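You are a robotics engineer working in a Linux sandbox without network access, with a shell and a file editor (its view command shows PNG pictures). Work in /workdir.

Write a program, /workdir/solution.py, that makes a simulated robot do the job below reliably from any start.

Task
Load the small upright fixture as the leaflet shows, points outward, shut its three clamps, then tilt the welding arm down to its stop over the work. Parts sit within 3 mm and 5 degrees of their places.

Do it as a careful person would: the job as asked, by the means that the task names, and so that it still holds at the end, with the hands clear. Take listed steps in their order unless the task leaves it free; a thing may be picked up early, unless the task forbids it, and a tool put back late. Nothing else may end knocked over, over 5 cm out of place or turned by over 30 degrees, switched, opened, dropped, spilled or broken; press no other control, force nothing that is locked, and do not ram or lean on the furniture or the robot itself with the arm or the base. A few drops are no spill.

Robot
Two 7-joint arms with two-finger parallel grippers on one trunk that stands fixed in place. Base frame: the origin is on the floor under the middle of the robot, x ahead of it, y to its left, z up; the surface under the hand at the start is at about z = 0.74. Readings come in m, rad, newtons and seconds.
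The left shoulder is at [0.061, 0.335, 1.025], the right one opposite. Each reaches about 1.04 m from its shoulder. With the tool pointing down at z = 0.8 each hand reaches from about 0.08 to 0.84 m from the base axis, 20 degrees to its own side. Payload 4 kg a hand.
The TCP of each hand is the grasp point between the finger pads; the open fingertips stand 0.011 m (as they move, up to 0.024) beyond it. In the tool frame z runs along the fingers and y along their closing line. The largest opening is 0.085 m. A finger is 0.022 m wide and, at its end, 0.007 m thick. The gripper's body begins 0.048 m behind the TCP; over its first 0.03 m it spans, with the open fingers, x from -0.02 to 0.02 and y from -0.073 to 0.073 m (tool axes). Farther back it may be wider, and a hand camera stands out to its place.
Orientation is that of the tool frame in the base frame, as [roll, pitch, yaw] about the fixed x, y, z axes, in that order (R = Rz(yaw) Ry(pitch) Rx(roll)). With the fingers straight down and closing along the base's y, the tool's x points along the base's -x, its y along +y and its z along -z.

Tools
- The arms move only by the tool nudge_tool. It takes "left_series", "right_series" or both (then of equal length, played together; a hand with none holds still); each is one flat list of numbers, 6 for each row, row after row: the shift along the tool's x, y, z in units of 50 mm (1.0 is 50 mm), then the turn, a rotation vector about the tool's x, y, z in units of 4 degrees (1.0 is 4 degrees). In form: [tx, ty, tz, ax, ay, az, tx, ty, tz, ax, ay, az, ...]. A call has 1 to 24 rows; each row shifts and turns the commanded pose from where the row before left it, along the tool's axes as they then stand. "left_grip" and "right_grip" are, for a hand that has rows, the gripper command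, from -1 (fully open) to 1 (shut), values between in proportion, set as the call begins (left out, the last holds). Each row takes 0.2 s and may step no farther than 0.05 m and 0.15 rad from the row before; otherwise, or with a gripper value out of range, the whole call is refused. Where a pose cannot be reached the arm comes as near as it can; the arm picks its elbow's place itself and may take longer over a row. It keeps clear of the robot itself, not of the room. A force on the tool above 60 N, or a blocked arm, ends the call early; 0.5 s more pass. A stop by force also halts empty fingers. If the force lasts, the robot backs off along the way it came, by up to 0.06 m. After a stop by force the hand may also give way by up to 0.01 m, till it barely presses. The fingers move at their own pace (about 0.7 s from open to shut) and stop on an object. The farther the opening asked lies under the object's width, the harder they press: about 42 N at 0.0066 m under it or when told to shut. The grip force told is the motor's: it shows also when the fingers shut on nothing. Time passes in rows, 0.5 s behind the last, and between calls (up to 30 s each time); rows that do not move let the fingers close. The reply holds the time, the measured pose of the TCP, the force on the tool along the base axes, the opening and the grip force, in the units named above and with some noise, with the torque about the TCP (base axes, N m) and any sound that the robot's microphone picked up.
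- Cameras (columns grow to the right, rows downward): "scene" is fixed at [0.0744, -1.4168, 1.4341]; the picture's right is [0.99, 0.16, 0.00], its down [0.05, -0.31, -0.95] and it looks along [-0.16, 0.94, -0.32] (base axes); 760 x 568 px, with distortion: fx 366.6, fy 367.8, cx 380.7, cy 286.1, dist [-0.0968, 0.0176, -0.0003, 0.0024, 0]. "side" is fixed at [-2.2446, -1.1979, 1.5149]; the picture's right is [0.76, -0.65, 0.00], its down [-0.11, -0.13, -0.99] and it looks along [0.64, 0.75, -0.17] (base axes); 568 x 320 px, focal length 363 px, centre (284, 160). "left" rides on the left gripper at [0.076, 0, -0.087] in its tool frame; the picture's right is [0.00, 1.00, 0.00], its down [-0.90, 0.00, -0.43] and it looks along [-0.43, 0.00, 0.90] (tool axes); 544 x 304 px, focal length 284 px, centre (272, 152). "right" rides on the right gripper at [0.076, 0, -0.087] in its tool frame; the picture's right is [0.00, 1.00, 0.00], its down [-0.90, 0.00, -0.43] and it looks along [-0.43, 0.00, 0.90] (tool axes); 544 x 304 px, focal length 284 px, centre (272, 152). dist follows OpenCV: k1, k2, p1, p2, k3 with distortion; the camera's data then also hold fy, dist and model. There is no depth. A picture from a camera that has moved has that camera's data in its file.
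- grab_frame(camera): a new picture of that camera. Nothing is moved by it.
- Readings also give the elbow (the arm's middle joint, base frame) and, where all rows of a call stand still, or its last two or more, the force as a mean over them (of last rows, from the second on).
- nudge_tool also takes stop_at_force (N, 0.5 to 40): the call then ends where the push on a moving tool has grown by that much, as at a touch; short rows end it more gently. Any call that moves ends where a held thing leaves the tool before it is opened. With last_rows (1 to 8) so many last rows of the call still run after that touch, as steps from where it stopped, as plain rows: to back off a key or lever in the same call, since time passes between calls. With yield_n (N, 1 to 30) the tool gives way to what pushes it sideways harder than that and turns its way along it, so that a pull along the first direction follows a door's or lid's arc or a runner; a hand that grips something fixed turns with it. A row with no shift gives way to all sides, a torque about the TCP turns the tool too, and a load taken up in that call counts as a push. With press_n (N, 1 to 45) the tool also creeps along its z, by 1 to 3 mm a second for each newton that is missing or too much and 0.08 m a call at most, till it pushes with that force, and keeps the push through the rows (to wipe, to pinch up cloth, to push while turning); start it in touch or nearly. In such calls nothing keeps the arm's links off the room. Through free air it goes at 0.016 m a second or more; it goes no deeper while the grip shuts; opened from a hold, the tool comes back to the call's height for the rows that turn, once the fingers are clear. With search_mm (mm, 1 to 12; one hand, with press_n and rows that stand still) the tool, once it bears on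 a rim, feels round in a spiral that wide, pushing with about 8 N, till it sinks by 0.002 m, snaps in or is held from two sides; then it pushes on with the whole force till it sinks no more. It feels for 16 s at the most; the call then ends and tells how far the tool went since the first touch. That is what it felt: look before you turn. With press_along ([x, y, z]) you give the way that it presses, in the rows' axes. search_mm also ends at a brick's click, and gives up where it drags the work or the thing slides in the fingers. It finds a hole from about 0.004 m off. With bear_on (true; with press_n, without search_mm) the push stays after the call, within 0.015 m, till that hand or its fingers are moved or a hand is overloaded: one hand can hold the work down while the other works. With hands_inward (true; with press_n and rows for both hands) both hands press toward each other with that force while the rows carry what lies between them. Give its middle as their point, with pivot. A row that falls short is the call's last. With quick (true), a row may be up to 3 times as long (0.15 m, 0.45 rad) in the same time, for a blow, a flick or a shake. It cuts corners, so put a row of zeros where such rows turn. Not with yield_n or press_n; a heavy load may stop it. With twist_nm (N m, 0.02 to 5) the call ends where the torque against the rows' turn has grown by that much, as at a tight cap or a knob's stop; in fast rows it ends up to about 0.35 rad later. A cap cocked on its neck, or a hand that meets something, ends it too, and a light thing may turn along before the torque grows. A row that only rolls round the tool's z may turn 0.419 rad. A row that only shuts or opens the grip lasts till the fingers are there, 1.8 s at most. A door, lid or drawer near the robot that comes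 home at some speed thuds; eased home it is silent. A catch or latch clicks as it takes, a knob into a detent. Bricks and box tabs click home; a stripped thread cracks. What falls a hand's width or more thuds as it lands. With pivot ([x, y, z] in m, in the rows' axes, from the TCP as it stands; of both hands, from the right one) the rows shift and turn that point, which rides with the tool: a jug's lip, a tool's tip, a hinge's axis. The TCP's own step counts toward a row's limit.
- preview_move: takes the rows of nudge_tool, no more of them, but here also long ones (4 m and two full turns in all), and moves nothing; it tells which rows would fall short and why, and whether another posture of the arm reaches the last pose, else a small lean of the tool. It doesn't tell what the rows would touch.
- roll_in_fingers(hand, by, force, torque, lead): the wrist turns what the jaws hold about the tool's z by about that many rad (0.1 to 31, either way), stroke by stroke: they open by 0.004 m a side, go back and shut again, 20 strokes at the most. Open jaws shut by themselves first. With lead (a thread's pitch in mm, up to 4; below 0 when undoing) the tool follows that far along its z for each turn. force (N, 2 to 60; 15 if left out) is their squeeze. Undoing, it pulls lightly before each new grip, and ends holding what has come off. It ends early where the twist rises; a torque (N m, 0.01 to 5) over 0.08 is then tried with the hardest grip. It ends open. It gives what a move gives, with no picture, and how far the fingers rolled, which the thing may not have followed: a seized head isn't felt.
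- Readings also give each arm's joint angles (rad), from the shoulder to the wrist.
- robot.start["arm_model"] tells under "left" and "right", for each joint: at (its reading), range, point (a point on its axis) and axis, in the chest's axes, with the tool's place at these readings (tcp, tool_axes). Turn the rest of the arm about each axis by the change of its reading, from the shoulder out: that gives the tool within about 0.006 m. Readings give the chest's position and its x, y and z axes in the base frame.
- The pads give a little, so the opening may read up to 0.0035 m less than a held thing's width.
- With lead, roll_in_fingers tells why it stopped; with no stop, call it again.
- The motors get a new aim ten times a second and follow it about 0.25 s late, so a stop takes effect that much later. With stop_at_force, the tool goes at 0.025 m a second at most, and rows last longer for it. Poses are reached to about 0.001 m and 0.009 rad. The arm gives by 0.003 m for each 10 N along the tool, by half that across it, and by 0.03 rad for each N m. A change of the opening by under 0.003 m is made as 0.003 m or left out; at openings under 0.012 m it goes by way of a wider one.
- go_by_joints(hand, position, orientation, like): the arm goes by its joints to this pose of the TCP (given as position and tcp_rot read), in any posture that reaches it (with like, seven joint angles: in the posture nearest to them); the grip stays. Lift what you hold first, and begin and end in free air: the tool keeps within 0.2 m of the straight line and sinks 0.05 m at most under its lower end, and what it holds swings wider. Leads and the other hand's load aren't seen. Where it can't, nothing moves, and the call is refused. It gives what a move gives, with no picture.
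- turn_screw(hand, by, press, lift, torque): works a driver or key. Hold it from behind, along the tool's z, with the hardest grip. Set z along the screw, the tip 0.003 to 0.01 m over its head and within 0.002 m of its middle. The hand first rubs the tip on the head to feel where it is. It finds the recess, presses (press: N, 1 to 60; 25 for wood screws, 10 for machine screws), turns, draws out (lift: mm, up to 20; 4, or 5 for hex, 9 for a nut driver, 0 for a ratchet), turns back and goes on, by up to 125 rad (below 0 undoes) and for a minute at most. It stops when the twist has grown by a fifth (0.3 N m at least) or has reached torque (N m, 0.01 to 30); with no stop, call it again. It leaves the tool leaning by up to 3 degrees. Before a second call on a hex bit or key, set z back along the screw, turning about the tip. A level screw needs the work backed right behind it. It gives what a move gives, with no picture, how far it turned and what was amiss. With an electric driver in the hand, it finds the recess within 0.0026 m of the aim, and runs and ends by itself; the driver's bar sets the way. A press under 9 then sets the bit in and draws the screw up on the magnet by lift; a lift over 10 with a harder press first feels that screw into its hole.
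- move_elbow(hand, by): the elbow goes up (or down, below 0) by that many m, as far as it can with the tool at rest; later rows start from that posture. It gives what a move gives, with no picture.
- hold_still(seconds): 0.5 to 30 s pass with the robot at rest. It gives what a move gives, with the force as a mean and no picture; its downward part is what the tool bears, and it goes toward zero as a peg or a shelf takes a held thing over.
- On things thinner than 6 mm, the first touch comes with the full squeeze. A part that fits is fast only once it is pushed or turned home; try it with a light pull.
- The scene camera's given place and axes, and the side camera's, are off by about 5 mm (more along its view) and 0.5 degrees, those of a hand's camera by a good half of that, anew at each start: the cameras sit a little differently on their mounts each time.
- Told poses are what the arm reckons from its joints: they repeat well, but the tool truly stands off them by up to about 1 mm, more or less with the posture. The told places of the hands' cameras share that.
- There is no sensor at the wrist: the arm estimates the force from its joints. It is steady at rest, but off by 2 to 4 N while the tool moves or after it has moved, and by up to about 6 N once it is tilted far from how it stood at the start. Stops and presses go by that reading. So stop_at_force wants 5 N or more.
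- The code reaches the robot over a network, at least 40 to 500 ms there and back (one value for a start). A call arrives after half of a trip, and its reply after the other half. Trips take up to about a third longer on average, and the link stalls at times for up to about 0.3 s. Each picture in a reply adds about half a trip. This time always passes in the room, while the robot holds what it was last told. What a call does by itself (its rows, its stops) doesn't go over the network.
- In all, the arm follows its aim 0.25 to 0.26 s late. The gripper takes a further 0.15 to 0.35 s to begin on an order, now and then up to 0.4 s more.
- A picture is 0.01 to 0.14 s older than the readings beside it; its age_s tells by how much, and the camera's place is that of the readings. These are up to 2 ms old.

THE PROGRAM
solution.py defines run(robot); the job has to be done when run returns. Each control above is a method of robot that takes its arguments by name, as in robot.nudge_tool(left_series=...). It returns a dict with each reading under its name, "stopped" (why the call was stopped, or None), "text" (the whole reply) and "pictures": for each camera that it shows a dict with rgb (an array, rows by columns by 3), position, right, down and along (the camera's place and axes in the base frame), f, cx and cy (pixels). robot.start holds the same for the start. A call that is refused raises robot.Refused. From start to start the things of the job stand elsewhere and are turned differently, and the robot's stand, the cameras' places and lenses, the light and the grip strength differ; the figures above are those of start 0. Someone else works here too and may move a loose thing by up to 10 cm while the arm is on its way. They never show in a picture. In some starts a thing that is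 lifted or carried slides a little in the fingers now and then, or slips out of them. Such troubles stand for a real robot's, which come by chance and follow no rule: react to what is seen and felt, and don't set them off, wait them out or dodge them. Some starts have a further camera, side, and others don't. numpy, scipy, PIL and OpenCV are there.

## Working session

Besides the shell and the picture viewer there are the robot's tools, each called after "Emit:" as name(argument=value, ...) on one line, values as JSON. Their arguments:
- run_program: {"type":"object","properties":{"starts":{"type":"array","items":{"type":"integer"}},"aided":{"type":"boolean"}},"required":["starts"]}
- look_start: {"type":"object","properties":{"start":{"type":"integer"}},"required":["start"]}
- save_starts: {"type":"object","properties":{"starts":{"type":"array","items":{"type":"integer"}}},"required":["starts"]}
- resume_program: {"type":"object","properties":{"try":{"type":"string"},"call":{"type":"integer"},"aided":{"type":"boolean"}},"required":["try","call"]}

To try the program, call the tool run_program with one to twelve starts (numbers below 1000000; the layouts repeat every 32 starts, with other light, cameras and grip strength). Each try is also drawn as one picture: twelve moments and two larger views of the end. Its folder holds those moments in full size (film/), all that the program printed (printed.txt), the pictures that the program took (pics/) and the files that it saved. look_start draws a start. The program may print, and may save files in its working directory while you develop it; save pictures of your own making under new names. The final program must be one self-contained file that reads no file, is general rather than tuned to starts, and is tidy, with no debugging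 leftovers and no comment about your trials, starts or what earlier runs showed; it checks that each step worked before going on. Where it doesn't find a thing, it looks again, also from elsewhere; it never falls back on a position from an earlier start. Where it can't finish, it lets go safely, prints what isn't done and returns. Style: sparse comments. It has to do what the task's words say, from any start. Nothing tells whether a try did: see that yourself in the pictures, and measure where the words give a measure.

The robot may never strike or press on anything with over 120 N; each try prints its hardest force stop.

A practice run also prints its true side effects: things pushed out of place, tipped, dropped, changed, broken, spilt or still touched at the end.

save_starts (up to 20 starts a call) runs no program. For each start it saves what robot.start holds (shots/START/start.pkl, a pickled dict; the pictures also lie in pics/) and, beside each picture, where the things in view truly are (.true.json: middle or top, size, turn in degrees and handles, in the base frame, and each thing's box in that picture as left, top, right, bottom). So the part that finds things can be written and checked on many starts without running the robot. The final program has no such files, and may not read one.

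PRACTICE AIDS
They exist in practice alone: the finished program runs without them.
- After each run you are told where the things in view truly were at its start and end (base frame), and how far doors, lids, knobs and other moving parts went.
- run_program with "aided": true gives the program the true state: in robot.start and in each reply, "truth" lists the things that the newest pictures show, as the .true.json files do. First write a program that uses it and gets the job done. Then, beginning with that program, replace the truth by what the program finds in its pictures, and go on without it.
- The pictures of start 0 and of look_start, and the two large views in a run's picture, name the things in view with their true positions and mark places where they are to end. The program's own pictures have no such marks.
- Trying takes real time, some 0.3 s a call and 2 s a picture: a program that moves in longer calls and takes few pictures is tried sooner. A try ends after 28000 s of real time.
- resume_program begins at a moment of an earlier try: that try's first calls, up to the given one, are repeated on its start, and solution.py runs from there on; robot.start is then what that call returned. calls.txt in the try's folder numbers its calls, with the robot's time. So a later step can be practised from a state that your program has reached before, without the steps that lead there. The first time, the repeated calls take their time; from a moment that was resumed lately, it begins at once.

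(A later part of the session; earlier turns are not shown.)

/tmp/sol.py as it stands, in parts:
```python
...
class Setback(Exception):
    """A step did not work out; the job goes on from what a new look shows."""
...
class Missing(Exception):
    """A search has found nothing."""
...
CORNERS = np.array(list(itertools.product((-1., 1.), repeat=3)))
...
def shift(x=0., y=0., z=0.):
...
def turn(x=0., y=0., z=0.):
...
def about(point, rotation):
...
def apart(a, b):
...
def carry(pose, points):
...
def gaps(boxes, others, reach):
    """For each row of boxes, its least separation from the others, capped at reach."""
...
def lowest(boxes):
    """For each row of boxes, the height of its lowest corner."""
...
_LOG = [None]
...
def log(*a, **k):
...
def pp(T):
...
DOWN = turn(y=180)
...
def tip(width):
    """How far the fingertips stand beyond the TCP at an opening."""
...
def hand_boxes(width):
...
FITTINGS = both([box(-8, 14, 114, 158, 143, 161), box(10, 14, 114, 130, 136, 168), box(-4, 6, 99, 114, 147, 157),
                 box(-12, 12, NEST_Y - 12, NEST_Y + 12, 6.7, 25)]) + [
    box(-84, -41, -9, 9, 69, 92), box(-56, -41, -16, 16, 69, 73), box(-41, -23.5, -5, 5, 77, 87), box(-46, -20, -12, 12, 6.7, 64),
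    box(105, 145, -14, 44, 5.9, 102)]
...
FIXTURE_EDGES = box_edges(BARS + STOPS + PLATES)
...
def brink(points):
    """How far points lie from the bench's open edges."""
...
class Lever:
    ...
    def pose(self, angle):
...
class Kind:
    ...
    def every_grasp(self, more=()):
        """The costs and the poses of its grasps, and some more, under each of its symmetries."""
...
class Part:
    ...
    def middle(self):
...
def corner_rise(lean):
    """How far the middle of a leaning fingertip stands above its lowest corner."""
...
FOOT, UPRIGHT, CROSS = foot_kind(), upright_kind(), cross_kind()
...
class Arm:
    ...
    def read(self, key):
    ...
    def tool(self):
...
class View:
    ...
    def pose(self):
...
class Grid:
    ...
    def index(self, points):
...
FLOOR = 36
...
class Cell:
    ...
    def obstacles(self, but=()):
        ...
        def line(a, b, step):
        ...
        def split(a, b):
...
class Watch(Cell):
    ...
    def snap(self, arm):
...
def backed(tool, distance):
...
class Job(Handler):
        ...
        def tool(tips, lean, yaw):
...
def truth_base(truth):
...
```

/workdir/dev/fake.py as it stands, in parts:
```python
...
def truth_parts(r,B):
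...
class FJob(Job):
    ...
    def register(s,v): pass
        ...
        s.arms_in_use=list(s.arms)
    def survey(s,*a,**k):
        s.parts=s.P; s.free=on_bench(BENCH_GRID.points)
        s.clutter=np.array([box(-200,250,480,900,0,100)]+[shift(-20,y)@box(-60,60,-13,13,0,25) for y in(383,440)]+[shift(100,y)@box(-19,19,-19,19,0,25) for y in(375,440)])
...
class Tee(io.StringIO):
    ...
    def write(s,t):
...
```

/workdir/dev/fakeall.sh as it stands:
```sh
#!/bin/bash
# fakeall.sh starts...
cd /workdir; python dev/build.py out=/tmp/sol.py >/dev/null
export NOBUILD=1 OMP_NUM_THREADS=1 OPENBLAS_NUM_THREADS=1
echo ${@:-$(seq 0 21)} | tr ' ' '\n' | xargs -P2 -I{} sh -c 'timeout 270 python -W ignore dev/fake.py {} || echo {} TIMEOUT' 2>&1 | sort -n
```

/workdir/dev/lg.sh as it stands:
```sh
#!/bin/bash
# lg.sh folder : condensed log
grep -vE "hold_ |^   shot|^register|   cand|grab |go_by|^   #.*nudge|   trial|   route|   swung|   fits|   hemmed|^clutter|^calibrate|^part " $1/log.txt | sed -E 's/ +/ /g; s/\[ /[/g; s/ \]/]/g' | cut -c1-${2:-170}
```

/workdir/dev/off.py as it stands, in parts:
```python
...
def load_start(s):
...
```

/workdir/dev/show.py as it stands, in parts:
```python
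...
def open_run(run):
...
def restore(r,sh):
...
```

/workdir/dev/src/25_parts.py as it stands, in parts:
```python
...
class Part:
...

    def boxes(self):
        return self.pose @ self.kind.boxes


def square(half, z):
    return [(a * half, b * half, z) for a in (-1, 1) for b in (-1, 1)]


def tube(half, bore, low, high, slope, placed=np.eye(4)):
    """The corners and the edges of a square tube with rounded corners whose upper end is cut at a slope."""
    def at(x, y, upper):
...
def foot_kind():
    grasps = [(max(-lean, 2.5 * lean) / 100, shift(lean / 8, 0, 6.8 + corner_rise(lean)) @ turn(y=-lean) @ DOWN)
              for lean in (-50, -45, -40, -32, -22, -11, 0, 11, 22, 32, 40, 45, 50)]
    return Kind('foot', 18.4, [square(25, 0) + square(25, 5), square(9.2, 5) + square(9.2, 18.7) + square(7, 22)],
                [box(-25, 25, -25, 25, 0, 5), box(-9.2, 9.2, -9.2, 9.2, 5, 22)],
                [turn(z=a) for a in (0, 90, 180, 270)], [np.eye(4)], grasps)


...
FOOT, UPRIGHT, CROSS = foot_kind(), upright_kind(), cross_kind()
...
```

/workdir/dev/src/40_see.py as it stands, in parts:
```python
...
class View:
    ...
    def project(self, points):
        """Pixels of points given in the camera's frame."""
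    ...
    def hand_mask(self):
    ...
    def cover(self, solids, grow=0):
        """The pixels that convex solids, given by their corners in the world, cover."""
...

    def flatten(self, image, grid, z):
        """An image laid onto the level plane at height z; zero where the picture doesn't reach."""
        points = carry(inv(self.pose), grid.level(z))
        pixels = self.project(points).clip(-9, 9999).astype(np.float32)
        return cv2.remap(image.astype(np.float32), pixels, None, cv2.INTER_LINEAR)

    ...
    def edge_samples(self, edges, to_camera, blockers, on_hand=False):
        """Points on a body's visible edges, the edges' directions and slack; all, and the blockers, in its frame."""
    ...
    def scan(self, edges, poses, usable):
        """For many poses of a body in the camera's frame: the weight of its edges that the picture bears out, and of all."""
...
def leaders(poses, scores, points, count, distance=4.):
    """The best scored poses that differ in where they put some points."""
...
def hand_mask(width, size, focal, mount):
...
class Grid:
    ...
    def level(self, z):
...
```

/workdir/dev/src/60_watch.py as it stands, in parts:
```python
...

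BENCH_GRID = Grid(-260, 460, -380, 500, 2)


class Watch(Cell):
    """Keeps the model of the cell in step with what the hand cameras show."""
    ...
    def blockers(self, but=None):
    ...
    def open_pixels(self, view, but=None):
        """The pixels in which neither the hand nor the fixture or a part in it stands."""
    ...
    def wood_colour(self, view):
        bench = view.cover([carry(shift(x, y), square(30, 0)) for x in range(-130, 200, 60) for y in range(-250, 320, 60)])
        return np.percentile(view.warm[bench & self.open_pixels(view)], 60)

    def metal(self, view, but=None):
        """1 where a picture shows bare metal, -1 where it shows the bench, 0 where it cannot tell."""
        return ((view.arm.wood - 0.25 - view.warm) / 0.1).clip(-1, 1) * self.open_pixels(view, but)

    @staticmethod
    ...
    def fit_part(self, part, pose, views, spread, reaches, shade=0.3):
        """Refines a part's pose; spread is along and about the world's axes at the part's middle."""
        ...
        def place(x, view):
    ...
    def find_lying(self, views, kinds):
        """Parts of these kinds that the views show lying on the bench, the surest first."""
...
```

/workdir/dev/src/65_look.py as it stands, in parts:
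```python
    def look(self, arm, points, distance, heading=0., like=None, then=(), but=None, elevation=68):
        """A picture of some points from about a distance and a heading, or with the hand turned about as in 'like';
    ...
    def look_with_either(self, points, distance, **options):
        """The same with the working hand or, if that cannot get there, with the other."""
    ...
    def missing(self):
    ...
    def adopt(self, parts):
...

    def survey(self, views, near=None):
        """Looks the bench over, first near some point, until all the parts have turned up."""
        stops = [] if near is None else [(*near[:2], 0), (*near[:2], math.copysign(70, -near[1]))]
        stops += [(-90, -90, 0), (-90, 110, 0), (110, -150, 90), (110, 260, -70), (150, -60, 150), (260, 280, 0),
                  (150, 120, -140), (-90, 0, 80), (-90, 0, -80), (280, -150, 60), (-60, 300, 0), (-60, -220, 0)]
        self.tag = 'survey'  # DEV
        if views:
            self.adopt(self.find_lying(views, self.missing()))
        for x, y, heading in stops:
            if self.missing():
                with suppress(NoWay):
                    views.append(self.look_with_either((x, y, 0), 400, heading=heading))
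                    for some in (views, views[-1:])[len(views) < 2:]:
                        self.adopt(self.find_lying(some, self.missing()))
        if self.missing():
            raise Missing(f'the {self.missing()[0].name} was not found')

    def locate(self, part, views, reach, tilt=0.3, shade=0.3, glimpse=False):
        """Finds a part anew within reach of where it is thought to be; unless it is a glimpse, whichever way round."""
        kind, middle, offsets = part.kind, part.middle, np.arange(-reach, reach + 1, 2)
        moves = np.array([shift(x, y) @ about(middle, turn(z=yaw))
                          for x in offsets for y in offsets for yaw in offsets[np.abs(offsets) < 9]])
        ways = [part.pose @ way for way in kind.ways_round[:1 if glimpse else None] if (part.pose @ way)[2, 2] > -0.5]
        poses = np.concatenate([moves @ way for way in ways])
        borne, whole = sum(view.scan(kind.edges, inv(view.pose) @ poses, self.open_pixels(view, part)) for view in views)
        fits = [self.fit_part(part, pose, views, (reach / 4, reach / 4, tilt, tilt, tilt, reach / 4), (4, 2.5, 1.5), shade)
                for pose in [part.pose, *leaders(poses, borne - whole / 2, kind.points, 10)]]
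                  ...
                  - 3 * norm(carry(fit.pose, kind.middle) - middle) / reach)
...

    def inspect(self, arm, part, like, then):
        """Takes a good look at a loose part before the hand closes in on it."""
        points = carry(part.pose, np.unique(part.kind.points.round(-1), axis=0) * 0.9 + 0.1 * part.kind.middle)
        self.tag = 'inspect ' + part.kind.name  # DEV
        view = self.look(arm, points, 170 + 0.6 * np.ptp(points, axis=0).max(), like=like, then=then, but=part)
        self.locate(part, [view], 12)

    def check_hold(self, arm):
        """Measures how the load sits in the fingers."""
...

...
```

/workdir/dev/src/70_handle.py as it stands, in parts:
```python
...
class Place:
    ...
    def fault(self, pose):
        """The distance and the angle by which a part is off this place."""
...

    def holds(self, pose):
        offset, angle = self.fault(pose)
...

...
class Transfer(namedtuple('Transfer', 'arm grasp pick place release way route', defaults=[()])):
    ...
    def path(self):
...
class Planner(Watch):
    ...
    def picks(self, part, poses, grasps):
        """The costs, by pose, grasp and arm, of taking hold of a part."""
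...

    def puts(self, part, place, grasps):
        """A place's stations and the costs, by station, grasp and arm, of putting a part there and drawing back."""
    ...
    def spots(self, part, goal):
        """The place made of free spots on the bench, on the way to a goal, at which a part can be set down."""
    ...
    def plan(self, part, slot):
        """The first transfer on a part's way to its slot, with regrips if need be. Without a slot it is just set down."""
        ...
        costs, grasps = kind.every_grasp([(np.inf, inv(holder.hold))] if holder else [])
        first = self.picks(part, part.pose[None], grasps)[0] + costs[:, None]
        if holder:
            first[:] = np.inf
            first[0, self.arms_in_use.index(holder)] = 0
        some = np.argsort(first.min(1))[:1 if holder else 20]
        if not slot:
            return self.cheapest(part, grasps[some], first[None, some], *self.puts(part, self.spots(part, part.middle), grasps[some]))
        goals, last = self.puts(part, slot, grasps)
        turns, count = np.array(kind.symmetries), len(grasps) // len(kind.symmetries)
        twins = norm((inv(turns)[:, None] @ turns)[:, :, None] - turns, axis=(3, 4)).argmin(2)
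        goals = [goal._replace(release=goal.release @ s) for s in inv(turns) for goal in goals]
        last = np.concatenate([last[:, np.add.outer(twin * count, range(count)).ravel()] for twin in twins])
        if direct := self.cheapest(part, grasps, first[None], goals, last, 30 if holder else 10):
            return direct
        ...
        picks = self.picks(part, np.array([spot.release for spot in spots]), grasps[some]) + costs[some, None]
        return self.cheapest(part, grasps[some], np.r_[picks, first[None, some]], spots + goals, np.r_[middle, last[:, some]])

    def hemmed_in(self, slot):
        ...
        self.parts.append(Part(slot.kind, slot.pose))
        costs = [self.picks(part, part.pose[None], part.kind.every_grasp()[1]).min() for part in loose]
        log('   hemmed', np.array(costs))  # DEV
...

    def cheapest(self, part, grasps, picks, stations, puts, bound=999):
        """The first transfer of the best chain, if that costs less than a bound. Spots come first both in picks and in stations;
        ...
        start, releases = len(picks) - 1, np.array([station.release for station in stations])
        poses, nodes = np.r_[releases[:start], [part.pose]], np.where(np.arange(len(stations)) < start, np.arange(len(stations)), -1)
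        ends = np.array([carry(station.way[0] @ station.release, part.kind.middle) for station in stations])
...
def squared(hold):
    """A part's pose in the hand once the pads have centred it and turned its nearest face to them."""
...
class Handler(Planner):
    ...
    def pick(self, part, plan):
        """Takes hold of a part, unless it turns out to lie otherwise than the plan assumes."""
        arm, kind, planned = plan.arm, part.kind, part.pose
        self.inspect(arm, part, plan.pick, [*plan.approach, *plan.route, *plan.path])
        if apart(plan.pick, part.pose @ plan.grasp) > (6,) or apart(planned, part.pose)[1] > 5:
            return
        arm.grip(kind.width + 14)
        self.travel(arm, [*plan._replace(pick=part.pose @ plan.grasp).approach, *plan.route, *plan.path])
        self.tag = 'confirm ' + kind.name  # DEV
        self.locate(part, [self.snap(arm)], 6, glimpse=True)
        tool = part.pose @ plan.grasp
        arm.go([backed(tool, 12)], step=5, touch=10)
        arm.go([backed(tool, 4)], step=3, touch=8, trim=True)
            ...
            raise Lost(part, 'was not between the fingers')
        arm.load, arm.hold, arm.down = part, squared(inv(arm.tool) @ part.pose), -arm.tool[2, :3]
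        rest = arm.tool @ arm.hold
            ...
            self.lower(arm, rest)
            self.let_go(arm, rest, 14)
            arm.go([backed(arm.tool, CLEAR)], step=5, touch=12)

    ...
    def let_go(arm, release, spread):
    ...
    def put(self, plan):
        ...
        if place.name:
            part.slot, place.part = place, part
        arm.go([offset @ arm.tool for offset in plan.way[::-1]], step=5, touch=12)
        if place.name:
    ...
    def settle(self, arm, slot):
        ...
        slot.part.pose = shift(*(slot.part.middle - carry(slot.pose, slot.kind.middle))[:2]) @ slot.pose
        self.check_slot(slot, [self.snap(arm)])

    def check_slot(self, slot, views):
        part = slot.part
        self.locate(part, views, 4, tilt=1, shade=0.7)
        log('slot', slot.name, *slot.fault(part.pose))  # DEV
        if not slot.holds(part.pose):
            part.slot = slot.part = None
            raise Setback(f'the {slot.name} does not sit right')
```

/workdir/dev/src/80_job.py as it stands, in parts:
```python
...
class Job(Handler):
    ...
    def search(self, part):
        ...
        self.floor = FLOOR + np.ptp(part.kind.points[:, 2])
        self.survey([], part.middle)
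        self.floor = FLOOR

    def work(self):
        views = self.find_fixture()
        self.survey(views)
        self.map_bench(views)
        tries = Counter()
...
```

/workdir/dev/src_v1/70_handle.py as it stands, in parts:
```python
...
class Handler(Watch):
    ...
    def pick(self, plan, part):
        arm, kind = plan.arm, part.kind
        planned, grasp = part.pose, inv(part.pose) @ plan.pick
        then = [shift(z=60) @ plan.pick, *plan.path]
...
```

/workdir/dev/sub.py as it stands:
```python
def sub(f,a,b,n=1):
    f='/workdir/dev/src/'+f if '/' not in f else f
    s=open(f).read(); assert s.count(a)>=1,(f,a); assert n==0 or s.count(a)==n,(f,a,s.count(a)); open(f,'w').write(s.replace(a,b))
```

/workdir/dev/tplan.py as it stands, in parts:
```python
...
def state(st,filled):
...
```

```bash
cd /workdir; cat > /tmp/e1.py <<'EOF'
import sys; sys.path.insert(0,'/workdir/dev')
from sub import sub
sub('25_parts.py',"for lean in (-50, -45, -40, -32, -22, -11, 0, 11, 22, 32, 40, 45, 50)]","for lean in (-50, -45, -40, -32, -22, -11, 0, 11, 22)]")
sub('70_handle.py','''        if apart(plan.pick, part.pose @ plan.grasp) > (6,) or apart(planned, part.pose)[1] > 5:
            return
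''','''        distance, angle = apart(plan.pick, part.pose @ plan.grasp)
        if distance > 6 or angle > 5:
            return
''')
sub('70_handle.py',"        arm, kind, planned = plan.arm, part.kind, part.pose\n","        arm, kind = plan.arm, part.kind\n")
sub('70_handle.py','''        self.check_slot(slot, [self.snap(arm)])

    def check_slot(self, slot, views):
        part = slot.part
        self.locate(part, views, 4, tilt=1, shade=0.7)
        log('slot', slot.name, *slot.fault(part.pose))  # DEV
        if not slot.holds(part.pose):
            part.slot = slot.part = None
            raise Setback(f'the {slot.name} does not sit right')''','''        self.check_slot(slot, [self.snap(arm)], glimpse=True)

    def check_slot(self, slot, views, glimpse=False):
        """Checks a part in its slot. If the views leave a doubt, a closer look from two sides decides."""
        part, expected = slot.part, slot.part.pose
        with suppress(Lost):
            self.locate(part, views, 4, tilt=1, shade=0.7, glimpse=glimpse)
            log('slot', slot.name, *slot.fault(part.pose))  # DEV
            if slot.holds(part.pose):
                return
        part.pose = expected
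        self.tag = 'doubt ' + slot.kind.name  # DEV
        views = [self.look_with_either(part.outline(), part.viewing_distance(), heading=heading, but=part, elevation=45)
                 for heading in (25, -25)]
        self.locate(part, views, 8, tilt=2, shade=0.7)
        log('slot again', slot.name, *slot.fault(part.pose))  # DEV
        if not slot.holds(part.pose):
            part.slot = slot.part = None
            raise Setback(f'the {slot.name} does not sit right')''')
sub('25_parts.py','''    def boxes(self):
        return self.pose @ self.kind.boxes
''','''    def boxes(self):
        return self.pose @ self.kind.boxes

    def outline(self):
        """Points that a good picture of it takes in."""
        return carry(self.pose, np.unique(self.kind.points.round(-1), axis=0) * 0.9 + 0.1 * self.kind.middle)

    def viewing_distance(self):
        return 170 + 0.6 * np.ptp(self.outline(), axis=0).max()
''')
sub('65_look.py','''        points = carry(part.pose, np.unique(part.kind.points.round(-1), axis=0) * 0.9 + 0.1 * part.kind.middle)
''','')
sub('65_look.py',"view = self.look(arm, points, 170 + 0.6 * np.ptp(points, axis=0).max(), like=like, then=then, but=part)","view = self.look(arm, part.outline(), part.viewing_distance(), like=like, then=then, but=part)")
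EOF
python /tmp/e1.py; export OMP_NUM_THREADS=1 OPENBLAS_NUM_THREADS=1; timeout 570 dev/fakeall.sh 0 1 2 3 4 5 6 7 8 9 10 11 12 13 14 15
```

```text
0 parts 5 t=678 calls=298 swings=41 pics=65 cpu=58 r_ l> r_ l> l_ l_ l> l_ l> l> 
load the cross tube: no way to move the cross tube on
load the cross tube: no way to move the cross tube on
load the cross tube: no way to move the cross tube on
load the cross tube: no way to move the cross tube on
load the cross tube: no way to move the cross tube on
load the cross tube: no way to move the cross tube on
load the cross tube: no way to move the cross tube on
load the cross tube: no way to move the cross tube on
load the cross tube: no way to move the cross tube on
load the cross tube: no way to move the cross tube on
1 parts 5 t=660 calls=275 swings=40 pics=61 cpu=55 r_ l> r_ l> l_ l> l_ l> l> 
2 parts 5 t=699 calls=301 swings=31 pics=65 cpu=60 r_ r> r_ l> r_ r> r_ r> r_ r> 
3 parts 5 t=562 calls=227 swings=30 pics=52 cpu=47 l> r> l_ l> l_ l> l> 
4 parts 5 t=605 calls=256 swings=48 pics=58 cpu=54 l_ l> l> l_ l> l_ l> l> 
5 parts 5 t=633 calls=267 swings=21 pics=60 cpu=53 l> r_ l> l_ l> l_ l> l_ l> 
6 parts 5 t=601 calls=255 swings=34 pics=56 cpu=41 l> r_ r> l_ l> l_ l> l> 
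7 parts 5 t=516 calls=218 swings=25 pics=53 cpu=33 l> l> l_ l> l_ l> l> 
8 parts 5 t=705 calls=309 swings=54 pics=64 cpu=43 r_ r> r> l_ l> l_ l_ l> l_ l> 
9 parts 5 t=364 calls=157 swings=25 pics=37 cpu=54 l> l> l_ r> l_ l> ! ! ! ! ! ! ! ! ! ! ['load the cross tube', 'check the parts', 'shut the left clamp', 'shut the right clamp', 'shut the middle clamp', 'tilt the welding arm']
10 parts 5 t=672 calls=291 swings=55 pics=60 cpu=48 l> r_ r> l_ r> l_ l> l_ l> 
11 parts 5 t=587 calls=250 swings=32 pics=58 cpu=47 r_ l> l> l_ l> l_ l> l> 
12 parts 5 t=603 calls=240 swings=44 pics=52 cpu=47 l> r> l_ l> l_ l> l> 
13 parts 5 t=536 calls=232 swings=17 pics=58 cpu=41 l> l_ l> l_ l> l_ l> l> 
14 parts 5 t=624 calls=260 swings=38 pics=56 cpu=50 l> r_ r> l_ l> l_ l> l> 
15 parts 5 t=502 calls=215 swings=23 pics=53 cpu=35 l> l> l_ l> l_ l> l> 
```

```bash
cd /workdir; export OMP_NUM_THREADS=1 OPENBLAS_NUM_THREADS=1; (timeout 400 dev/fakeall.sh 16 17 18 19 20 21 > /tmp/f2.txt 2>&1 &) ; sleep 3; NOBUILD=1 timeout 200 python -W ignore dev/fake.py 9 -v 2>&1 | grep -vE "^ *[0-9.]+ +(trial|chain)" | head -30; NOBUILD=1 python - <<'EOF'
import sys; sys.path.insert(0,'/workdir/dev')
from fake import *
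r=load_start(9); B=truth_base(r.truth); print(pp(inv(B)))
for p in truth_parts(r,B): print(p.kind.name,p.middle.round(),pp(p.pose))
EOF
cat dev/tplan.py
```

```text
  6.7    hemmed [0.45 0.25  inf]
  6.9 PICK right foot left right foot 0 [-125.2  -45.6   31.5] [  -0.   45. -172.] [  0.  -75.2  29.8] [   0.    0. -180.]
  7.4 PUT right foot left right foot 0 [-125.2  -45.6   31.5] [  -0.   45. -172.] [  0.  -75.2  29.8] [   0.    0. -180.]
  7.5 slot right foot [-0. -0.  0.] 0.0
  7.6    hemmed [0.25 0.25  inf]
 18.4 PICK left foot left left foot 0 [  -9.4 -242.9   32.2] [   0.   40. -175.] [ 0.  75.2 29.8] [   0.    0. -180.]
 19.5 PUT left foot left left foot 0 [  -9.4 -242.9   32.2] [   0.   40. -175.] [ 0.  75.2 29.8] [   0.    0. -180.]
 19.6 slot left foot [-0.  0.  0.] 0.0
 19.7    hemmed [inf]
 27.6 PICK right upright left None 0 [119.6 168.3  26.1] [  0.   0. 144.] [-100.  196.    0.] [ 0.  0. 60.]
 29.0 PUT right upright left None 0 [119.6 168.3  26.1] [  0.   0. 144.] [-100.  196.    0.] [ 0.  0. 60.]
 29.2    hemmed [inf]
 29.8 PICK right upright right right upright 0 [-97.  201.2 161.6] [   0.    0. -120.] [ -0.3 -76.5  34.8] [  0.   0. 180.]
 33.1 PUT right upright right right upright 0 [-97.  201.2 161.6] [   0.    0. -120.] [ -0.3 -76.5  34.8] [  0.   0. 180.]
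 33.3 slot right upright [-0.3 -1.3  0. ] 0.0
 33.3    hemmed [inf]
 36.7 PICK left upright left None 0 [ 34.1 288.7  28.2] [ 0. 15.  5.] [ -4. 260.   0.] [ 0.  0. 30.]
 40.8 PUT left upright left None 0 [ 34.1 288.7  28.2] [ 0. 15.  5.] [ -4. 260.   0.] [ 0.  0. 30.]
 40.9    hemmed [inf]
 41.4 PICK left upright left left upright 0 [ -9.2 257.  161.6] [ 0.  0. 30.] [-0.3 76.5 34.8] [0. 0. 0.]
 42.1 PUT left upright left left upright 0 [ -9.2 257.  161.6] [ 0.  0. 30.] [-0.3 76.5 34.8] [0. 0. 0.]
 42.3 slot left upright [-0.3  1.3  0. ] 0.0
 42.3    hemmed []
load the cross tube: no way to move the cross tube on
 46.4 SETBACK no way to move the cross tube on
 46.4    hemmed []
load the cross tube: no way to move the cross tube on
 50.3 SETBACK no way to move the cross tube on
 50.3    hemmed []
load the cross tube: no way to move the cross tube on
[585. -45. 740.] [0. 0. 0.]
foot [   1. -242.   11.] [   1. -242.    0.] [   0.    0. -175.]
upright [109. 176.  12.] [ 34.7 230.   12.5] [36. 90.  0.]
foot [-114.  -44.   11.] [-114.  -44.    0.] [   0.    0. -172.]
upright [ 15. 287.  12.] [-76.6 279.   12.5] [-5. 90.  0.]
cross tube [-70.  80.  10.] [-70.  80.  10.] [ 0.  0. -6.]
import sys; sys.path.insert(0,'/workdir/dev')
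from fake import *
def state(st,filled):
    r=load_start(st); f=Fake(r.start); j=FJob(f); f.job=j; j.B=truth_base(r.truth); j.P=truth_parts(r,j.B)
    keep=sol._LOG[0]; sol._LOG[0]=open('/dev/null','w'); j.find_fixture(); j.survey(); sol._LOG[0]=keep
    for slot in j.slots[:filled]:
        p=min((p for p in j.parts if p.kind is slot.kind and not p.slot),key=lambda p:j.remoteness(p,slot)); p.pose=slot.pose; p.slot=slot; slot.part=p
    slot=j.slots[filled]; p=min((p for p in j.parts if p.kind is slot.kind and not p.slot),key=lambda p:j.remoteness(p,slot))
    return j,p,slot
if __name__=='__main__':
    j,p,slot=state(int(sys.argv[1]),int(sys.argv[2])); print(pp(p.pose))
    orig=j.cheapest
    def ch(part,grasps,picks,stations,puts,*a):
        print('grasps',len(grasps),'picks',picks.shape,np.isfinite(picks[-1]).sum(0),np.isfinite(picks).sum((0,1)),'puts',puts.shape,np.isfinite(puts).sum((0,1)),np.isfinite(puts[len(picks)-1:]).sum((0,1)),time.process_time())
        return orig(part,grasps,picks,stations,puts,*a)
    j.cheapest=ch; j.plan(p,slot); print(time.process_time())<sys>:0: UserWarning: Gimbal lock detected. Setting third angle to zero since it is not possible to uniquely determine all angles.
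```

```bash
cd /workdir; export OMP_NUM_THREADS=1 OPENBLAS_NUM_THREADS=1; cat > /tmp/t9.py <<'EOF'
import sys; sys.path.insert(0,'/workdir/dev')
from tplan import *
j,p,slot=state(9,2); j.slots[2].part=None
c=[q for q in j.parts if q.kind is CROSS][0]
hand=hand_boxes(34); obs=j.obstacles([c])[:-1]
res=[]
for roll in (0,10,20,30):
  best=[]
  for y in (-50,-40,-32,-24,-12,0,12,24,36,50):
    for lean in (-45,-38,-30,-22,-15,-8,0,8,15,22,30,38,45):
      for flip in (0,180):
        g=turn(y=-roll)@shift(0,y,-4+corner_rise(lean))@turn(x=lean)@turn(z=90+flip)@DOWN@shift(z=-tip(20))
        t=c.pose@g
        G=gaps(np.array([t,backed(t,11),backed(t,22),shift(z=15)@t])[:,None]@hand,obs,15).min()
        best.append((round(G,1),y,lean,flip,round(lowest((t@hand)[None])[0],1)))
  print(roll,sorted(best)[::-1][:6])
for q in j.parts: print(q.kind.name,q.middle.round())
EOF
NOBUILD=1 python -W ignore /tmp/t9.py; NOBUILD=1 python -W ignore - <<'EOF'
import sys; sys.path.insert(0,'/workdir/dev')
from fake import *
for s in range(22):
    r=load_start(s); B=truth_base(r.truth)
    print(s,[(p.middle[:2].round().astype(int).tolist(), round(np.degrees(np.arctan2(p.pose[1,0],p.pose[0,0])))) for p in truth_parts(r,B) if p.kind is CROSS],end='; ')
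EOF
```

```text
0 [(2.5, 24, -45, 180, 6.7), (1.3, 36, -45, 180, 6.7), (0.1, 50, -38, 180, 6.8), (0.1, -12, 8, 0, 7.0), (0.0, 50, -45, 180, 6.7), (0.0, 50, -45, 0, 6.7)]
10 [(9.1, -12, 8, 0, 2.8), (8.0, 0, 8, 180, 2.8), (8.0, 0, 8, 0, 2.8), (7.7, 0, 15, 0, 2.8), (6.9, 12, 8, 180, 2.8), (6.8, -24, -8, 0, 2.8)]
20 [(11.3, -12, 8, 180, -1.2), (11.3, -12, 8, 0, -1.2), (11.2, -32, -15, 0, -1.2), (11.0, -24, -8, 0, -1.2), (10.9, -24, -15, 0, -1.2), (10.8, 0, 15, 0, -1.2)]
30 [(14.3, -32, -22, 180, -4.9), (14.3, -32, -22, 0, -4.9), (14.1, -32, -30, 180, -5.0), (14.1, -32, -30, 0, -5.0), (13.9, 0, 15, 180, -4.9), (13.9, 0, 15, 0, -4.9)]
foot [ 0. 75. 41.]
upright [109. 176.  12.]
foot [  0. -75.  41.]
upright [ 15. 287.  12.]
cross tube [-70.  80.  10.]
0 [([-75, -84], 0)]; 1 [([-102, 107], -8)]; 2 [([-105, 3], -178)]; 3 [([-111, 41], 172)]; 4 [([115, 178], -168)]; 5 [([-104, 84], -9)]; 6 [([-98, 92], -143)]; 7 [([-103, 134], 150)]; 8 [([-116, -1], 13)]; 9 [([-70, 80], -6)]; 10 [([-90, -69], 19)]; 11 [([-102, 76], 28)]; 12 [([-93, 124], 171)]; 13 [([-94, 128], -18)]; 14 [([-91, -206], -178)]; 15 [([-109, 52], 162)]; 16 [([-111, 78], -163)]; 17 [([-125, 95], -179)]; 18 [([-102, 5], -24)]; 19 [([-113, -26], -164)]; 20 [([-87, 84], -16)]; 21 [([-111, 55], 24)]; 
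```

View /workdir/shots/9/pics/000_left.png

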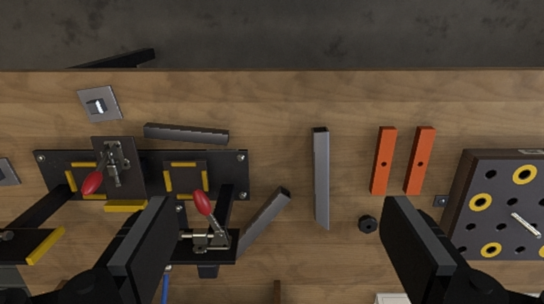

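```bash
cd /workdir; export OMP_NUM_THREADS=1 OPENBLAS_NUM_THREADS=1; cat /tmp/f2.txt; cat > /tmp/t9.py <<'EOF'
import sys; sys.path.insert(0,'/workdir/dev')
from tplan import *
j,p,slot=state(9,2); j.slots[2].part=None
c=[q for q in j.parts if q.kind is CROSS][0]
hand=hand_boxes(34); obs=j.obstacles([c])[:-1]
for y,lean,flip,z in((-12,8,0,-4),(0,0,0,-2),(0,8,180,-2),(-24,0,0,-2),(-24,-8,0,-2)):
    g=shift(0,y,z+corner_rise(lean))@turn(x=lean)@turn(z=90+flip)@DOWN@shift(z=-tip(20)); t=c.pose@g
    out=[]
    for a,h in enumerate(hand):
        for b,o in enumerate(obs):
            G=gaps(np.array([t,backed(t,11),backed(t,22),shift(z=15)@t])[:,None]@h[None],o[None],15).min()
            if G<6: out.append((round(G,1),a,o[:3,3].round().tolist()))
    print(y,lean,flip,sorted(out)[:5])
EOF
NOBUILD=1 python -W ignore /tmp/t9.py
```

```text
-12 8 0 [(0.1, 16, [-56.0, 0.0, 129.0]), (0.1, 19, [-56.0, 0.0, 129.0]), (2.6, 16, [-56.0, 0.0, 129.0]), (2.6, 19, [-56.0, 0.0, 129.0]), (3.1, 13, [-56.0, 0.0, 129.0])]
0 0 0 [(-9.7, 11, [-45.0, 132.0, 152.0]), (-8.7, 11, [-45.0, 132.0, 152.0]), (-4.0, 13, [-56.0, 0.0, 129.0]), (-3.9, 13, [-56.0, 0.0, 129.0]), (-3.4, 13, [-68.0, 0.0, 101.0])]
0 8 180 [(-11.4, 13, [-45.0, 132.0, 152.0]), (-8.0, 13, [-45.0, 132.0, 152.0]), (-1.7, 12, [-45.0, 132.0, 152.0]), (0.5, 11, [-56.0, 0.0, 129.0]), (2.9, 11, [-56.0, 0.0, 129.0])]
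-24 0 0 [(-0.7, 13, [-56.0, 0.0, 129.0]), (1.5, 13, [-56.0, 0.0, 129.0]), (5.5, 8, [-35.0, 0.0, 66.0])]
-24 -8 0 [(-6.9, 11, [-45.0, 132.0, 152.0]), (-6.1, 11, [-45.0, 132.0, 152.0]), (-0.6, 13, [-56.0, 0.0, 129.0]), (1.5, 13, [-56.0, 0.0, 129.0]), (4.1, 16, [-45.0, 132.0, 152.0])]
```

```bash
cd /workdir; sleep 100; cat /tmp/f2.txt; cat > /tmp/e2.py <<'EOF'
import sys; sys.path.insert(0,'/workdir/dev')
from sub import sub
f='70_handle.py'
sub(f,'''    def puts(self, part, place, grasps):''','''    def stance(self, part, grasps):
        """The pose in which a part is best taken hold of, and the costs of that. Leaning fingers roll a lying tube onto an edge."""
        kind, poses = part.kind, [part.pose]
        axis = part.pose[:3, np.ptp(kind.points, axis=0).argmax()]
        if kind is not FOOT and abs(axis[2]) < 0.3:
            poses += [shift(z=kind.width / 11) @ about(part.middle, turn(*angle * axis)) @ part.pose for angle in (-12, 12)]
        costs = self.picks(part, np.array(poses), grasps)
        costs[1:] += 1.6
        best = costs.min((1, 2)).argmin()
        return poses[best], costs[best]

    def puts(self, part, place, grasps):''')
sub(f,'''        first = self.picks(part, part.pose[None], grasps)[0] + costs[:, None]
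        if holder:
            first[:] = np.inf
            first[0, self.arms_in_use.index(holder)] = 0
        some = np.argsort(first.min(1))[:1 if holder else 20]
        if not slot:
            return self.cheapest(part, grasps[some], first[None, some], *self.puts(part, self.spots(part, part.middle), grasps[some]))
''','''        if holder:
            pose, first = part.pose, np.full((len(grasps), len(self.arms_in_use)), np.inf)
            first[0, self.arms_in_use.index(holder)] = 0
        else:
            pose, first = self.stance(part, grasps)
            first += costs[:, None]
        some, cheapest = np.argsort(first.min(1))[:1 if holder else 20], partial(self.cheapest, part, pose)
        if not slot:
            return cheapest(grasps[some], first[None, some], *self.puts(part, self.spots(part, part.middle), grasps[some]))
''')
sub(f,"if direct := self.cheapest(part, grasps, first[None]","if direct := cheapest(grasps, first[None]")
sub(f,"return self.cheapest(part, grasps[some], np.r_[picks,","return cheapest(grasps[some], np.r_[picks,")
sub(f,"def cheapest(self, part, grasps, picks,","def cheapest(self, part, pose, grasps, picks,")
sub(f,"np.r_[releases[:start], [part.pose]]","np.r_[releases[:start], [pose]]")
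sub(f,"costs = [self.picks(part, part.pose[None], part.kind.every_grasp()[1]).min() for part in loose]","costs = [self.stance(part, part.kind.every_grasp()[1])[1].min() for part in loose]")
sub(f,'''        arm, kind = plan.arm, part.kind
''','''        arm, kind, reach = plan.arm, part.kind, inv(part.pose) @ plan.pick
''')
sub(f,"apart(plan.pick, part.pose @ plan.grasp)","apart(plan.pick, part.pose @ reach)")
sub(f,"plan._replace(pick=part.pose @ plan.grasp)","plan._replace(pick=part.pose @ reach)")
sub(f,"        tool = part.pose @ plan.grasp\n","        lying, tool = part.pose, part.pose @ reach\n")
sub(f,"squared(inv(arm.tool) @ part.pose), -arm.tool[2, :3]","squared(inv(arm.tool) @ tool @ inv(plan.grasp)), -arm.tool[2, :3]")
sub(f,"            self.let_go(arm, rest, 14)\n","            self.let_go(arm, lying, 14)\n")
EOF
python /tmp/e2.py; export OMP_NUM_THREADS=1 OPENBLAS_NUM_THREADS=1; timeout 400 dev/fakeall.sh 9 0
```

```text
16 parts 5 t=562 calls=230 swings=26 pics=52 cpu=47 l> r> l_ l> l_ l> l> 
17 parts 5 t=565 calls=241 swings=28 pics=56 cpu=44 l> r_ l> l_ l> l_ l> l> 
18 parts 5 t=625 calls=264 swings=25 pics=61 cpu=55 r> r_ l> r_ r> r_ r> r_ r> 
19 parts 5 t=584 calls=249 swings=31 pics=57 cpu=50 l> r_ l> l_ r> l_ l> l> 
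20 parts 5 t=605 calls=261 swings=23 pics=60 cpu=42 l> r_ l> l_ l> l_ l> l_ l> 
21 parts 5 t=590 calls=247 swings=29 pics=56 cpu=48 l> r_ l> l_ l> l_ l> l> 
0 parts 5 t=678 calls=299 swings=41 pics=65 cpu=60 r_ l> r_ l> l_ l_ l> l_ l> l> 
9 parts 5 t=541 calls=236 swings=17 pics=57 cpu=48 l> l> l_ l_ l> l_ l> l> 
```

```bash
cd /workdir; cat > /tmp/e3.py <<'EOF'
import sys; sys.path.insert(0,'/workdir/dev')
from sub import sub
f='40_see.py'
sub(f,'''    def flatten(self, image, grid, z):''','''    def ground(self):
        """Where each pixel's ray meets the plane of the bench."""
        pixels = np.dstack(np.meshgrid(*map(np.arange, self.size)))
        rays = np.dstack([(pixels - self.centre) / self.focal, np.ones(self.size[::-1])]) @ self.pose[:3, :3].T
        return self.pose[:3, 3] + rays * self.pose[2, 3] / np.maximum(-rays[..., 2:], 1e-6)

    def flatten(self, image, grid, z):''')
f='60_watch.py'
sub(f,'''        bench = view.cover([carry(shift(x, y), square(30, 0)) for x in range(-130, 200, 60) for y in range(-250, 320, 60)])
        return np.percentile(view.warm[bench & self.open_pixels(view)], 60)
''','''        middle = (np.abs(view.ground()[..., :2] - (20, 20)) < (180, 300)).all(2)
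        return np.percentile(view.warm[middle & self.open_pixels(view)], 60)
''')
sub(f,'''    def metal(self, view, but=None):
        """1 where a picture shows bare metal, -1 where it shows the bench, 0 where it cannot tell."""
        return ((view.arm.wood - 0.25 - view.warm) / 0.1).clip(-1, 1) * self.open_pixels(view, but)
''','''    def metal(self, view):
        """1 where a picture shows bare metal, -1 where it shows the bench, 0 where it cannot tell."""
        return ((view.arm.wood - 0.25 - view.warm) / 0.1).clip(-1, 1) * (self.open_pixels(view) & (brink(view.ground()) > 0))
''')
s=open('/workdir/dev/src/'+f).read().rstrip('\n')
s+='''

    def unexplained(self, view):
        """The pixels that neither the hand nor an edge of anything known takes up."""
        to_camera, known = inv(view.pose), self.blockers()
        marks = np.zeros(view.size[::-1], np.uint8)
        for edges, pose in [(FIXTURE_EDGES, np.eye(4)), *((part.kind.edges, part.pose) for part in self.parts)]:
            points, ways, _ = view.edge_samples(edges, to_camera @ pose, inv(pose) @ known)
            for a, b in zip(*(view.project(carry(to_camera @ pose, points + k * ways)).round().astype(int) for k in (-5, 5))):
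                cv2.line(marks, a, b, 1, 4)
        busy = [FITTINGS, *(thing.boxes() for thing in (*self.clamps, self.welder))]
        return (marks == 0) & ~view.hand_mask() & ~view.cover([carry(b, CORNERS) for b in np.concatenate(busy)], 1)

    def find_astray(self, views, lost, seats):
        """A lost part where colour does not tell: near some seats, standing on the bench or lying on the base plate."""
        kind, probe = lost.kind, Part(lost.kind, lost.pose)
        places = Grid(-130, 130, -130, 130, 4).level(0).reshape(-1, 3) + lost.middle * (1, 1, 0)
        on_plate = places[(np.abs(places - (8, 0, 0)) < np.add((48, 170, 1), np.ptp(kind.points, axis=0).max() / 2)).all(1)]
        groups = [nearby(Part(kind, seat), 12) for seat in seats]
        groups.append(strewn(shift(z=5) @ kind.rests[0], on_plate, range(0, 90 if kind is FOOT else 180, 5)))
        groups += [strewn(np.eye(4), places, range(0, 360, 18))] * (kind is UPRIGHT)
        masks, fits = [self.unexplained(view) for view in views], []
        for poses in filter(len, groups):
            borne, whole = sum(view.scan(kind.edges, inv(view.pose) @ poses, mask) for view, mask in zip(views, masks))
            for pose in leaders(poses, borne - whole / 2, kind.points, 3, 10):
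                fits += [self.fit_part(probe, way, views, (4, 4, 2, 3, 3, 4), (4, 2.5, 1.5), 0.7) for way in ways_of(kind, pose)]
        fit = max(fits, key=lambda fit: fit.evidence)
        log('   astray', pp(fit.pose), round(fit.support, 2), sorted(round(f.evidence) for f in fits)[::-1][:12])  # DEV
        return [Part(kind, fit.pose)] * (fit.evidence > 3)
'''
open('/workdir/dev/src/'+f,'w').write(s)
f='25_parts.py'
sub(f,'''def square(half, z):''','''def ways_of(kind, pose):
    """The poses that look much like this one, but for those that stand on the point."""
    return [pose @ way for way in kind.ways_round if (pose @ way)[2, 2] > -0.5]


def nearby(part, reach):
    """The poses of a part that is pushed up to so far and turned a little."""
    offsets = np.arange(-reach, reach + 1, 2)
    places = part.middle * (1, 1, 0) + [(x, y, 0) for x in offsets for y in offsets]
    return strewn(shift(*-part.middle[:2]) @ part.pose, places, offsets[np.abs(offsets) < 9])


def strewn(pose, places, yaws):
    poses = np.tile([turn(z=yaw) @ pose for yaw in yaws], (len(places), 1, 1, 1))
    poses[..., :3, 3] += places[:, None]
    return poses.reshape(-1, 4, 4)


def square(half, z):''')
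f='65_look.py'
sub(f,'''        kind, middle, offsets = part.kind, part.middle, np.arange(-reach, reach + 1, 2)
        moves = np.array([shift(x, y) @ about(middle, turn(z=yaw))
                          for x in offsets for y in offsets for yaw in offsets[np.abs(offsets) < 9]])
        ways = [part.pose @ way for way in kind.ways_round[:1 if glimpse else None] if (part.pose @ way)[2, 2] > -0.5]
        poses = np.concatenate([moves @ way for way in ways])
''','''        kind, middle = part.kind, part.middle
        poses = np.concatenate([nearby(Part(kind, way), reach) for way in ([part.pose] if glimpse else ways_of(kind, part.pose))])
''')
sub(f,'''    def survey(self, views, near=None):
        """Looks the bench over, first near some point, until all the parts have turned up."""
        stops = [] if near is None else [(*near[:2], 0), (*near[:2], math.copysign(70, -near[1]))]
        stops += [(-90, -90, 0), (-90, 110, 0), (110, -150, 90), (110, 260, -70), (150, -60, 150), (260, 280, 0),
                  (150, 120, -140), (-90, 0, 80), (-90, 0, -80), (280, -150, 60), (-60, 300, 0), (-60, -220, 0)]
        self.tag = 'survey'  # DEV
        if views:
            self.adopt(self.find_lying(views, self.missing()))
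        for x, y, heading in stops:
            if self.missing():
                with suppress(NoWay):
                    views.append(self.look_with_either((x, y, 0), 400, heading=heading))
                    for some in (views, views[-1:])[len(views) < 2:]:
                        self.adopt(self.find_lying(some, self.missing()))
        if self.missing():
            raise Missing(f'the {self.missing()[0].name} was not found')
''','''    def survey(self, views, stops, distance=400, elevation=68):
        """Looks at some stops (x, y, heading) on the bench, and adds to the views, until all the parts have turned up."""
        self.tag = 'survey'  # DEV
        for x, y, heading in stops:
            if self.missing():
                with suppress(NoWay):
                    views.append(self.look_with_either((x, y, 0), distance, heading=heading, elevation=elevation))
                    for some in (views, views[-1:])[len(views) < 2:]:
                        self.adopt(self.find_lying(some, self.missing()))

    def find_parts(self, views):
        self.adopt(self.find_lying(views, self.missing()))
        self.survey(views, ROUND)
        if self.missing():
            raise Missing(f'the {self.missing()[0].name} was not found')

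    def find_again(self, lost, seats):
        """Looks for a part, first round where it was last and at some seats that it may have dropped into."""
        x, y, _ = lost.middle
        side = math.copysign(1, -y)
        rounds = (([(x, y, 0), (x, y, 70 * side)], 400, 68), ([(x, y, 30), (x, y, -30)], 320, 48),
                  ([(x + 80, y, 110 * side), (x, y, -70 * side)], 340, 60))
        views = []
        for stops, distance, elevation in rounds:
            self.survey(views, stops, distance, elevation)
            for part in self.find_astray(views[-3:], lost, seats) if views and self.missing() else ():
                self.adopt([part])
                try:
                    self.examine(part)
                except Setback:
                    self.parts = [other for other in self.parts if other is not part]
        self.find_parts(views)
''')
sub(f,'''    def check_hold(self, arm):''','''    def examine(self, part):
        """Takes a close look at a part from two sides, without assuming that it lies level."""
        self.tag = 'examine ' + part.kind.name  # DEV
        views = [self.look_with_either(part.outline(), part.viewing_distance(), heading=heading, but=part, elevation=45)
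                 for heading in (25, -25)]
        self.locate(part, views, 8, tilt=2, shade=0.7)

    def check_hold(self, arm):''')
sub('60_watch.py','''BENCH_GRID = Grid(-260, 460, -380, 500, 2)
''','''BENCH_GRID = Grid(-260, 460, -380, 500, 2)
ROUND = [(-90, -90, 0), (-90, 110, 0), (110, -150, 90), (110, 260, -70), (150, -60, 150), (260, 280, 0),
         (150, 120, -140), (-90, 0, 80), (-90, 0, -80), (280, -150, 60), (-60, 300, 0), (-60, -220, 0)]
''')
f='70_handle.py'
sub(f,'''        self.tag = 'doubt ' + slot.kind.name  # DEV
        views = [self.look_with_either(part.outline(), part.viewing_distance(), heading=heading, but=part, elevation=45)
                 for heading in (25, -25)]
        self.locate(part, views, 8, tilt=2, shade=0.7)
''','''        self.examine(part)
''')
sub(f,'''    def holds(self, pose):''','''    def take(self, part):
        self.part, part.slot = part, self

    def holds(self, pose):''')
sub(f,"            part.slot, place.part = place, part\n","            place.take(part)\n")
f='80_job.py'
sub(f,'''        self.survey([], part.middle)
        self.floor = FLOOR
''','''        seats = [slot for slot in self.slots if slot.kind is part.kind and not slot.part]
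        self.find_again(part, [part.pose, *(slot.pose for slot in seats)])
        self.floor = FLOOR
        for slot in seats if part.kind is not FOOT else ():
            if slot.holds(self.parts[-1].pose):
                slot.take(self.parts[-1])
''')
sub(f,"        self.survey(views)\n","        self.find_parts(views)\n")
sub('/workdir/dev/fake.py',"def survey(s,*a,**k):","def find_parts(s,*a,**k):")
EOF
python /tmp/e3.py; export OMP_NUM_THREADS=1 OPENBLAS_NUM_THREADS=1; cat > dev/tastray.py <<'EOF'
# tastray.py run kindword shot,shot[,..] : forget the part of that kind nearest to x,y and find it again
import sys; sys.path.insert(0,'/workdir/dev')
from show import *
run=sys.argv[1]; r,shots=open_run(run)
if len(sys.argv)==2:
    print([(k,s['tag']) for k,s in enumerate(shots)]); sys.exit()
for a in sys.argv[2:]:
    ks,x,y,dx,dy=a.split(':'); ks=[int(k) for k in ks.split(',')]
    sol._LOG[0]=open('/dev/null','w'); views=[]
    for k in ks:
        j,arm,v=restore(r,shots[k]); j.register(v); views.append(v)
    p=min(j.parts,key=lambda p:norm(p.middle[:2]-(float(x),float(y)))); j.parts.remove(p)
    print(a,p.kind.name,pp(p.pose)); sol._LOG[0]=sys.stdout
    lost=Part(p.kind,shift(float(dx),float(dy))@p.pose); t=time.time()
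    f=j.find_astray(views,lost,[lost.pose]+[s.pose for s in j.slots if s.kind is p.kind and not any(s.holds(q.pose) for q in j.parts)])
    print('  ->',[pp(q.pose) for q in f],'%.0fs'%(time.time()-t))
EOF
python -W ignore dev/tastray.py runs/013_start3
```

```text
[(0, ''), (1, ''), (2, ''), (3, ''), (4, 'inspect foot'), (5, 'confirm foot'), (6, 'hold foot'), (7, 'hold foot'), (8, 'hold foot'), (9, 'settle foot'), (10, 'inspect foot'), (11, 'confirm foot'), (12, 'hold foot'), (13, 'hold foot'), (14, 'hold foot'), (15, 'hold foot'), (16, 'hold foot'), (17, 'settle foot'), (18, 'inspect upright'), (19, 'confirm upright'), (20, 'hold upright'), (21, 'hold upright'), (22, 'inspect upright'), (23, 'confirm upright'), (24, 'hold upright'), (25, 'hold upright'), (26, 'hold upright'), (27, 'settle upright'), (28, 'inspect upright'), (29, 'inspect upright'), (30, 'confirm upright'), (31, 'hold upright'), (32, 'hold upright'), (33, 'hold upright'), (34, 'settle upright'), (35, 'inspect upright'), (36, 'inspect upright'), (37, 'confirm upright'), (38, 'survey'), (39, 'inspect upright'), (40, 'survey'), (41, 'survey'), (42, 'survey'), (43, 'survey'), (44, 'survey'), (45, 'survey'), (46, 'inspect upright'), (47, 'confirm upright'), (48, 'hold upright'), (49, 'hold upright'), (50, 'inspect upright'), (51, 'confirm upright'), (52, 'hold upright'), (53, 'hold upright'), (54, 'inspect upright'), (55, 'confirm upright'), (56, 'hold upright'), (57, 'hold upright'), (58, 'hold upright'), (59, 'hold upright'), (60, 'hold upright'), (61, 'hold upright'), (62, 'hold upright')]
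```

```bash
cd /workdir; export OMP_NUM_THREADS=1 OPENBLAS_NUM_THREADS=1; cat > dev/tastray.py <<'EOF'
# tastray.py run shot,shot:kind:x:y[:dx:dy] : forget any part of that kind near x,y and look for it there
import sys; sys.path.insert(0,'/workdir/dev')
from show import *
run=sys.argv[1]; r,shots=open_run(run)
if len(sys.argv)==2:
    print(' '.join('%d:%s'%(k,s['tag'].replace(' ','_')[:9]) for k,s in enumerate(shots))); sys.exit()
for a in sys.argv[2:]:
    ks,kn,x,y,*d=a.split(':'); ks=[int(k) for k in ks.split(',')]; kind=dict(f=FOOT,u=UPRIGHT,c=CROSS)[kn]
    sol._LOG[0]=open('/dev/null','w'); views=[]
    for k in ks:
        j,arm,v=restore(r,shots[k]); j.register(v); views.append(v)
    gone=[p for p in j.parts if p.kind is kind and norm(p.middle[:2]-(float(x),float(y)))<40]; j.parts=[p for p in j.parts if p not in gone]
    print(a,[pp(p.pose) for p in gone]); sol._LOG[0]=sys.stdout
    lost=Part(kind,shift(*map(float,d))@shift(float(x),float(y))@kind.rests[0]); t=time.time()
    f=j.find_astray(views,lost,[lost.pose]+[s.pose for s in j.slots if s.kind is kind and not any(s.holds(q.pose) for q in j.parts)])
    print('  ->',[pp(q.pose) for q in f],'%.0fs'%(time.time()-t))
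EOF
timeout 500 python -W ignore dev/tastray.py runs/013_start3 38:u:0:-75:30:20 40,41:u:0:-75:30:20 42,43,44:u:0:-75 2,3:u:-40:-75 2,3:f:-40:-75 0,1:c:0:-75 40,41:f:0:75:-30:0  22:u:-100:200:40:40; bash dev/lg.sh runs/013_start3 | grep -E "^(PUT|locate up)" | head -5
```

```text
38:u:0:-75:30:20 []
   astray [  0.6 -74.9  35.3] [ -0.   -0.7 176.1] 0.87 [27, 18, 17, 17, 16, 11, 8, 8, 8, 7, 7, 7]
PUT right foot left right foot 0 [-89.6 -200.1 31.5] [-0. 45. 139.5] [0. -75.2 29.8] [0. 0. 90.]
PUT left foot right left foot 0 [135.1 -178.6 31.5] [-0. -45. 45.2] [0. 75.2 29.8] [0. 0. 0.]
locate upright [-0.03 -0.52 1.27 -0.01 0.07 -0.08] 0.93 66 [28, 28, 28, 28, 28, 28, 28, 28, 28, -11, 28] [-128.3 202.2 12.3] [-107.3 89.9 -104.] ERR [0.5 0.3 0.2 0.2 90.]
locate upright [-0.04 0.08 0.82 -0.03 0.04 0.01] 0.96 60 [27, 27, 27, 27, 26, 8, 27, 9, 10, 25, 10] [-127.5 202.3 12.3] [-129.2 89.9 -125.9] ERR [1.3 0.5 0.2 0.2 90.]
PUT right upright left None 0 [27.2 211.4 28.4] [0. -28. -176.8] [-36. 228. 0.] [0. 0. -90.]Traceback (most recent call last):
  File "/workdir/dev/tastray.py", line 15, in <module>
    f=j.find_astray(views,lost,[lost.pose]+[s.pose for s in j.slots if s.kind is kind and not any(s.holds(q.pose) for q in j.parts)])
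  File "/tmp/sol.py", line 1377, in find_astray
    return [Part(kind, fit.pose)] * (fit.evidence > 3)
           ~~~~~~~~~~~~~~~~~~~~~~~^~~~~~~~~~~~~~~~~~~~
TypeError: can't multiply sequence by non-int of type 'numpy.bool'
```

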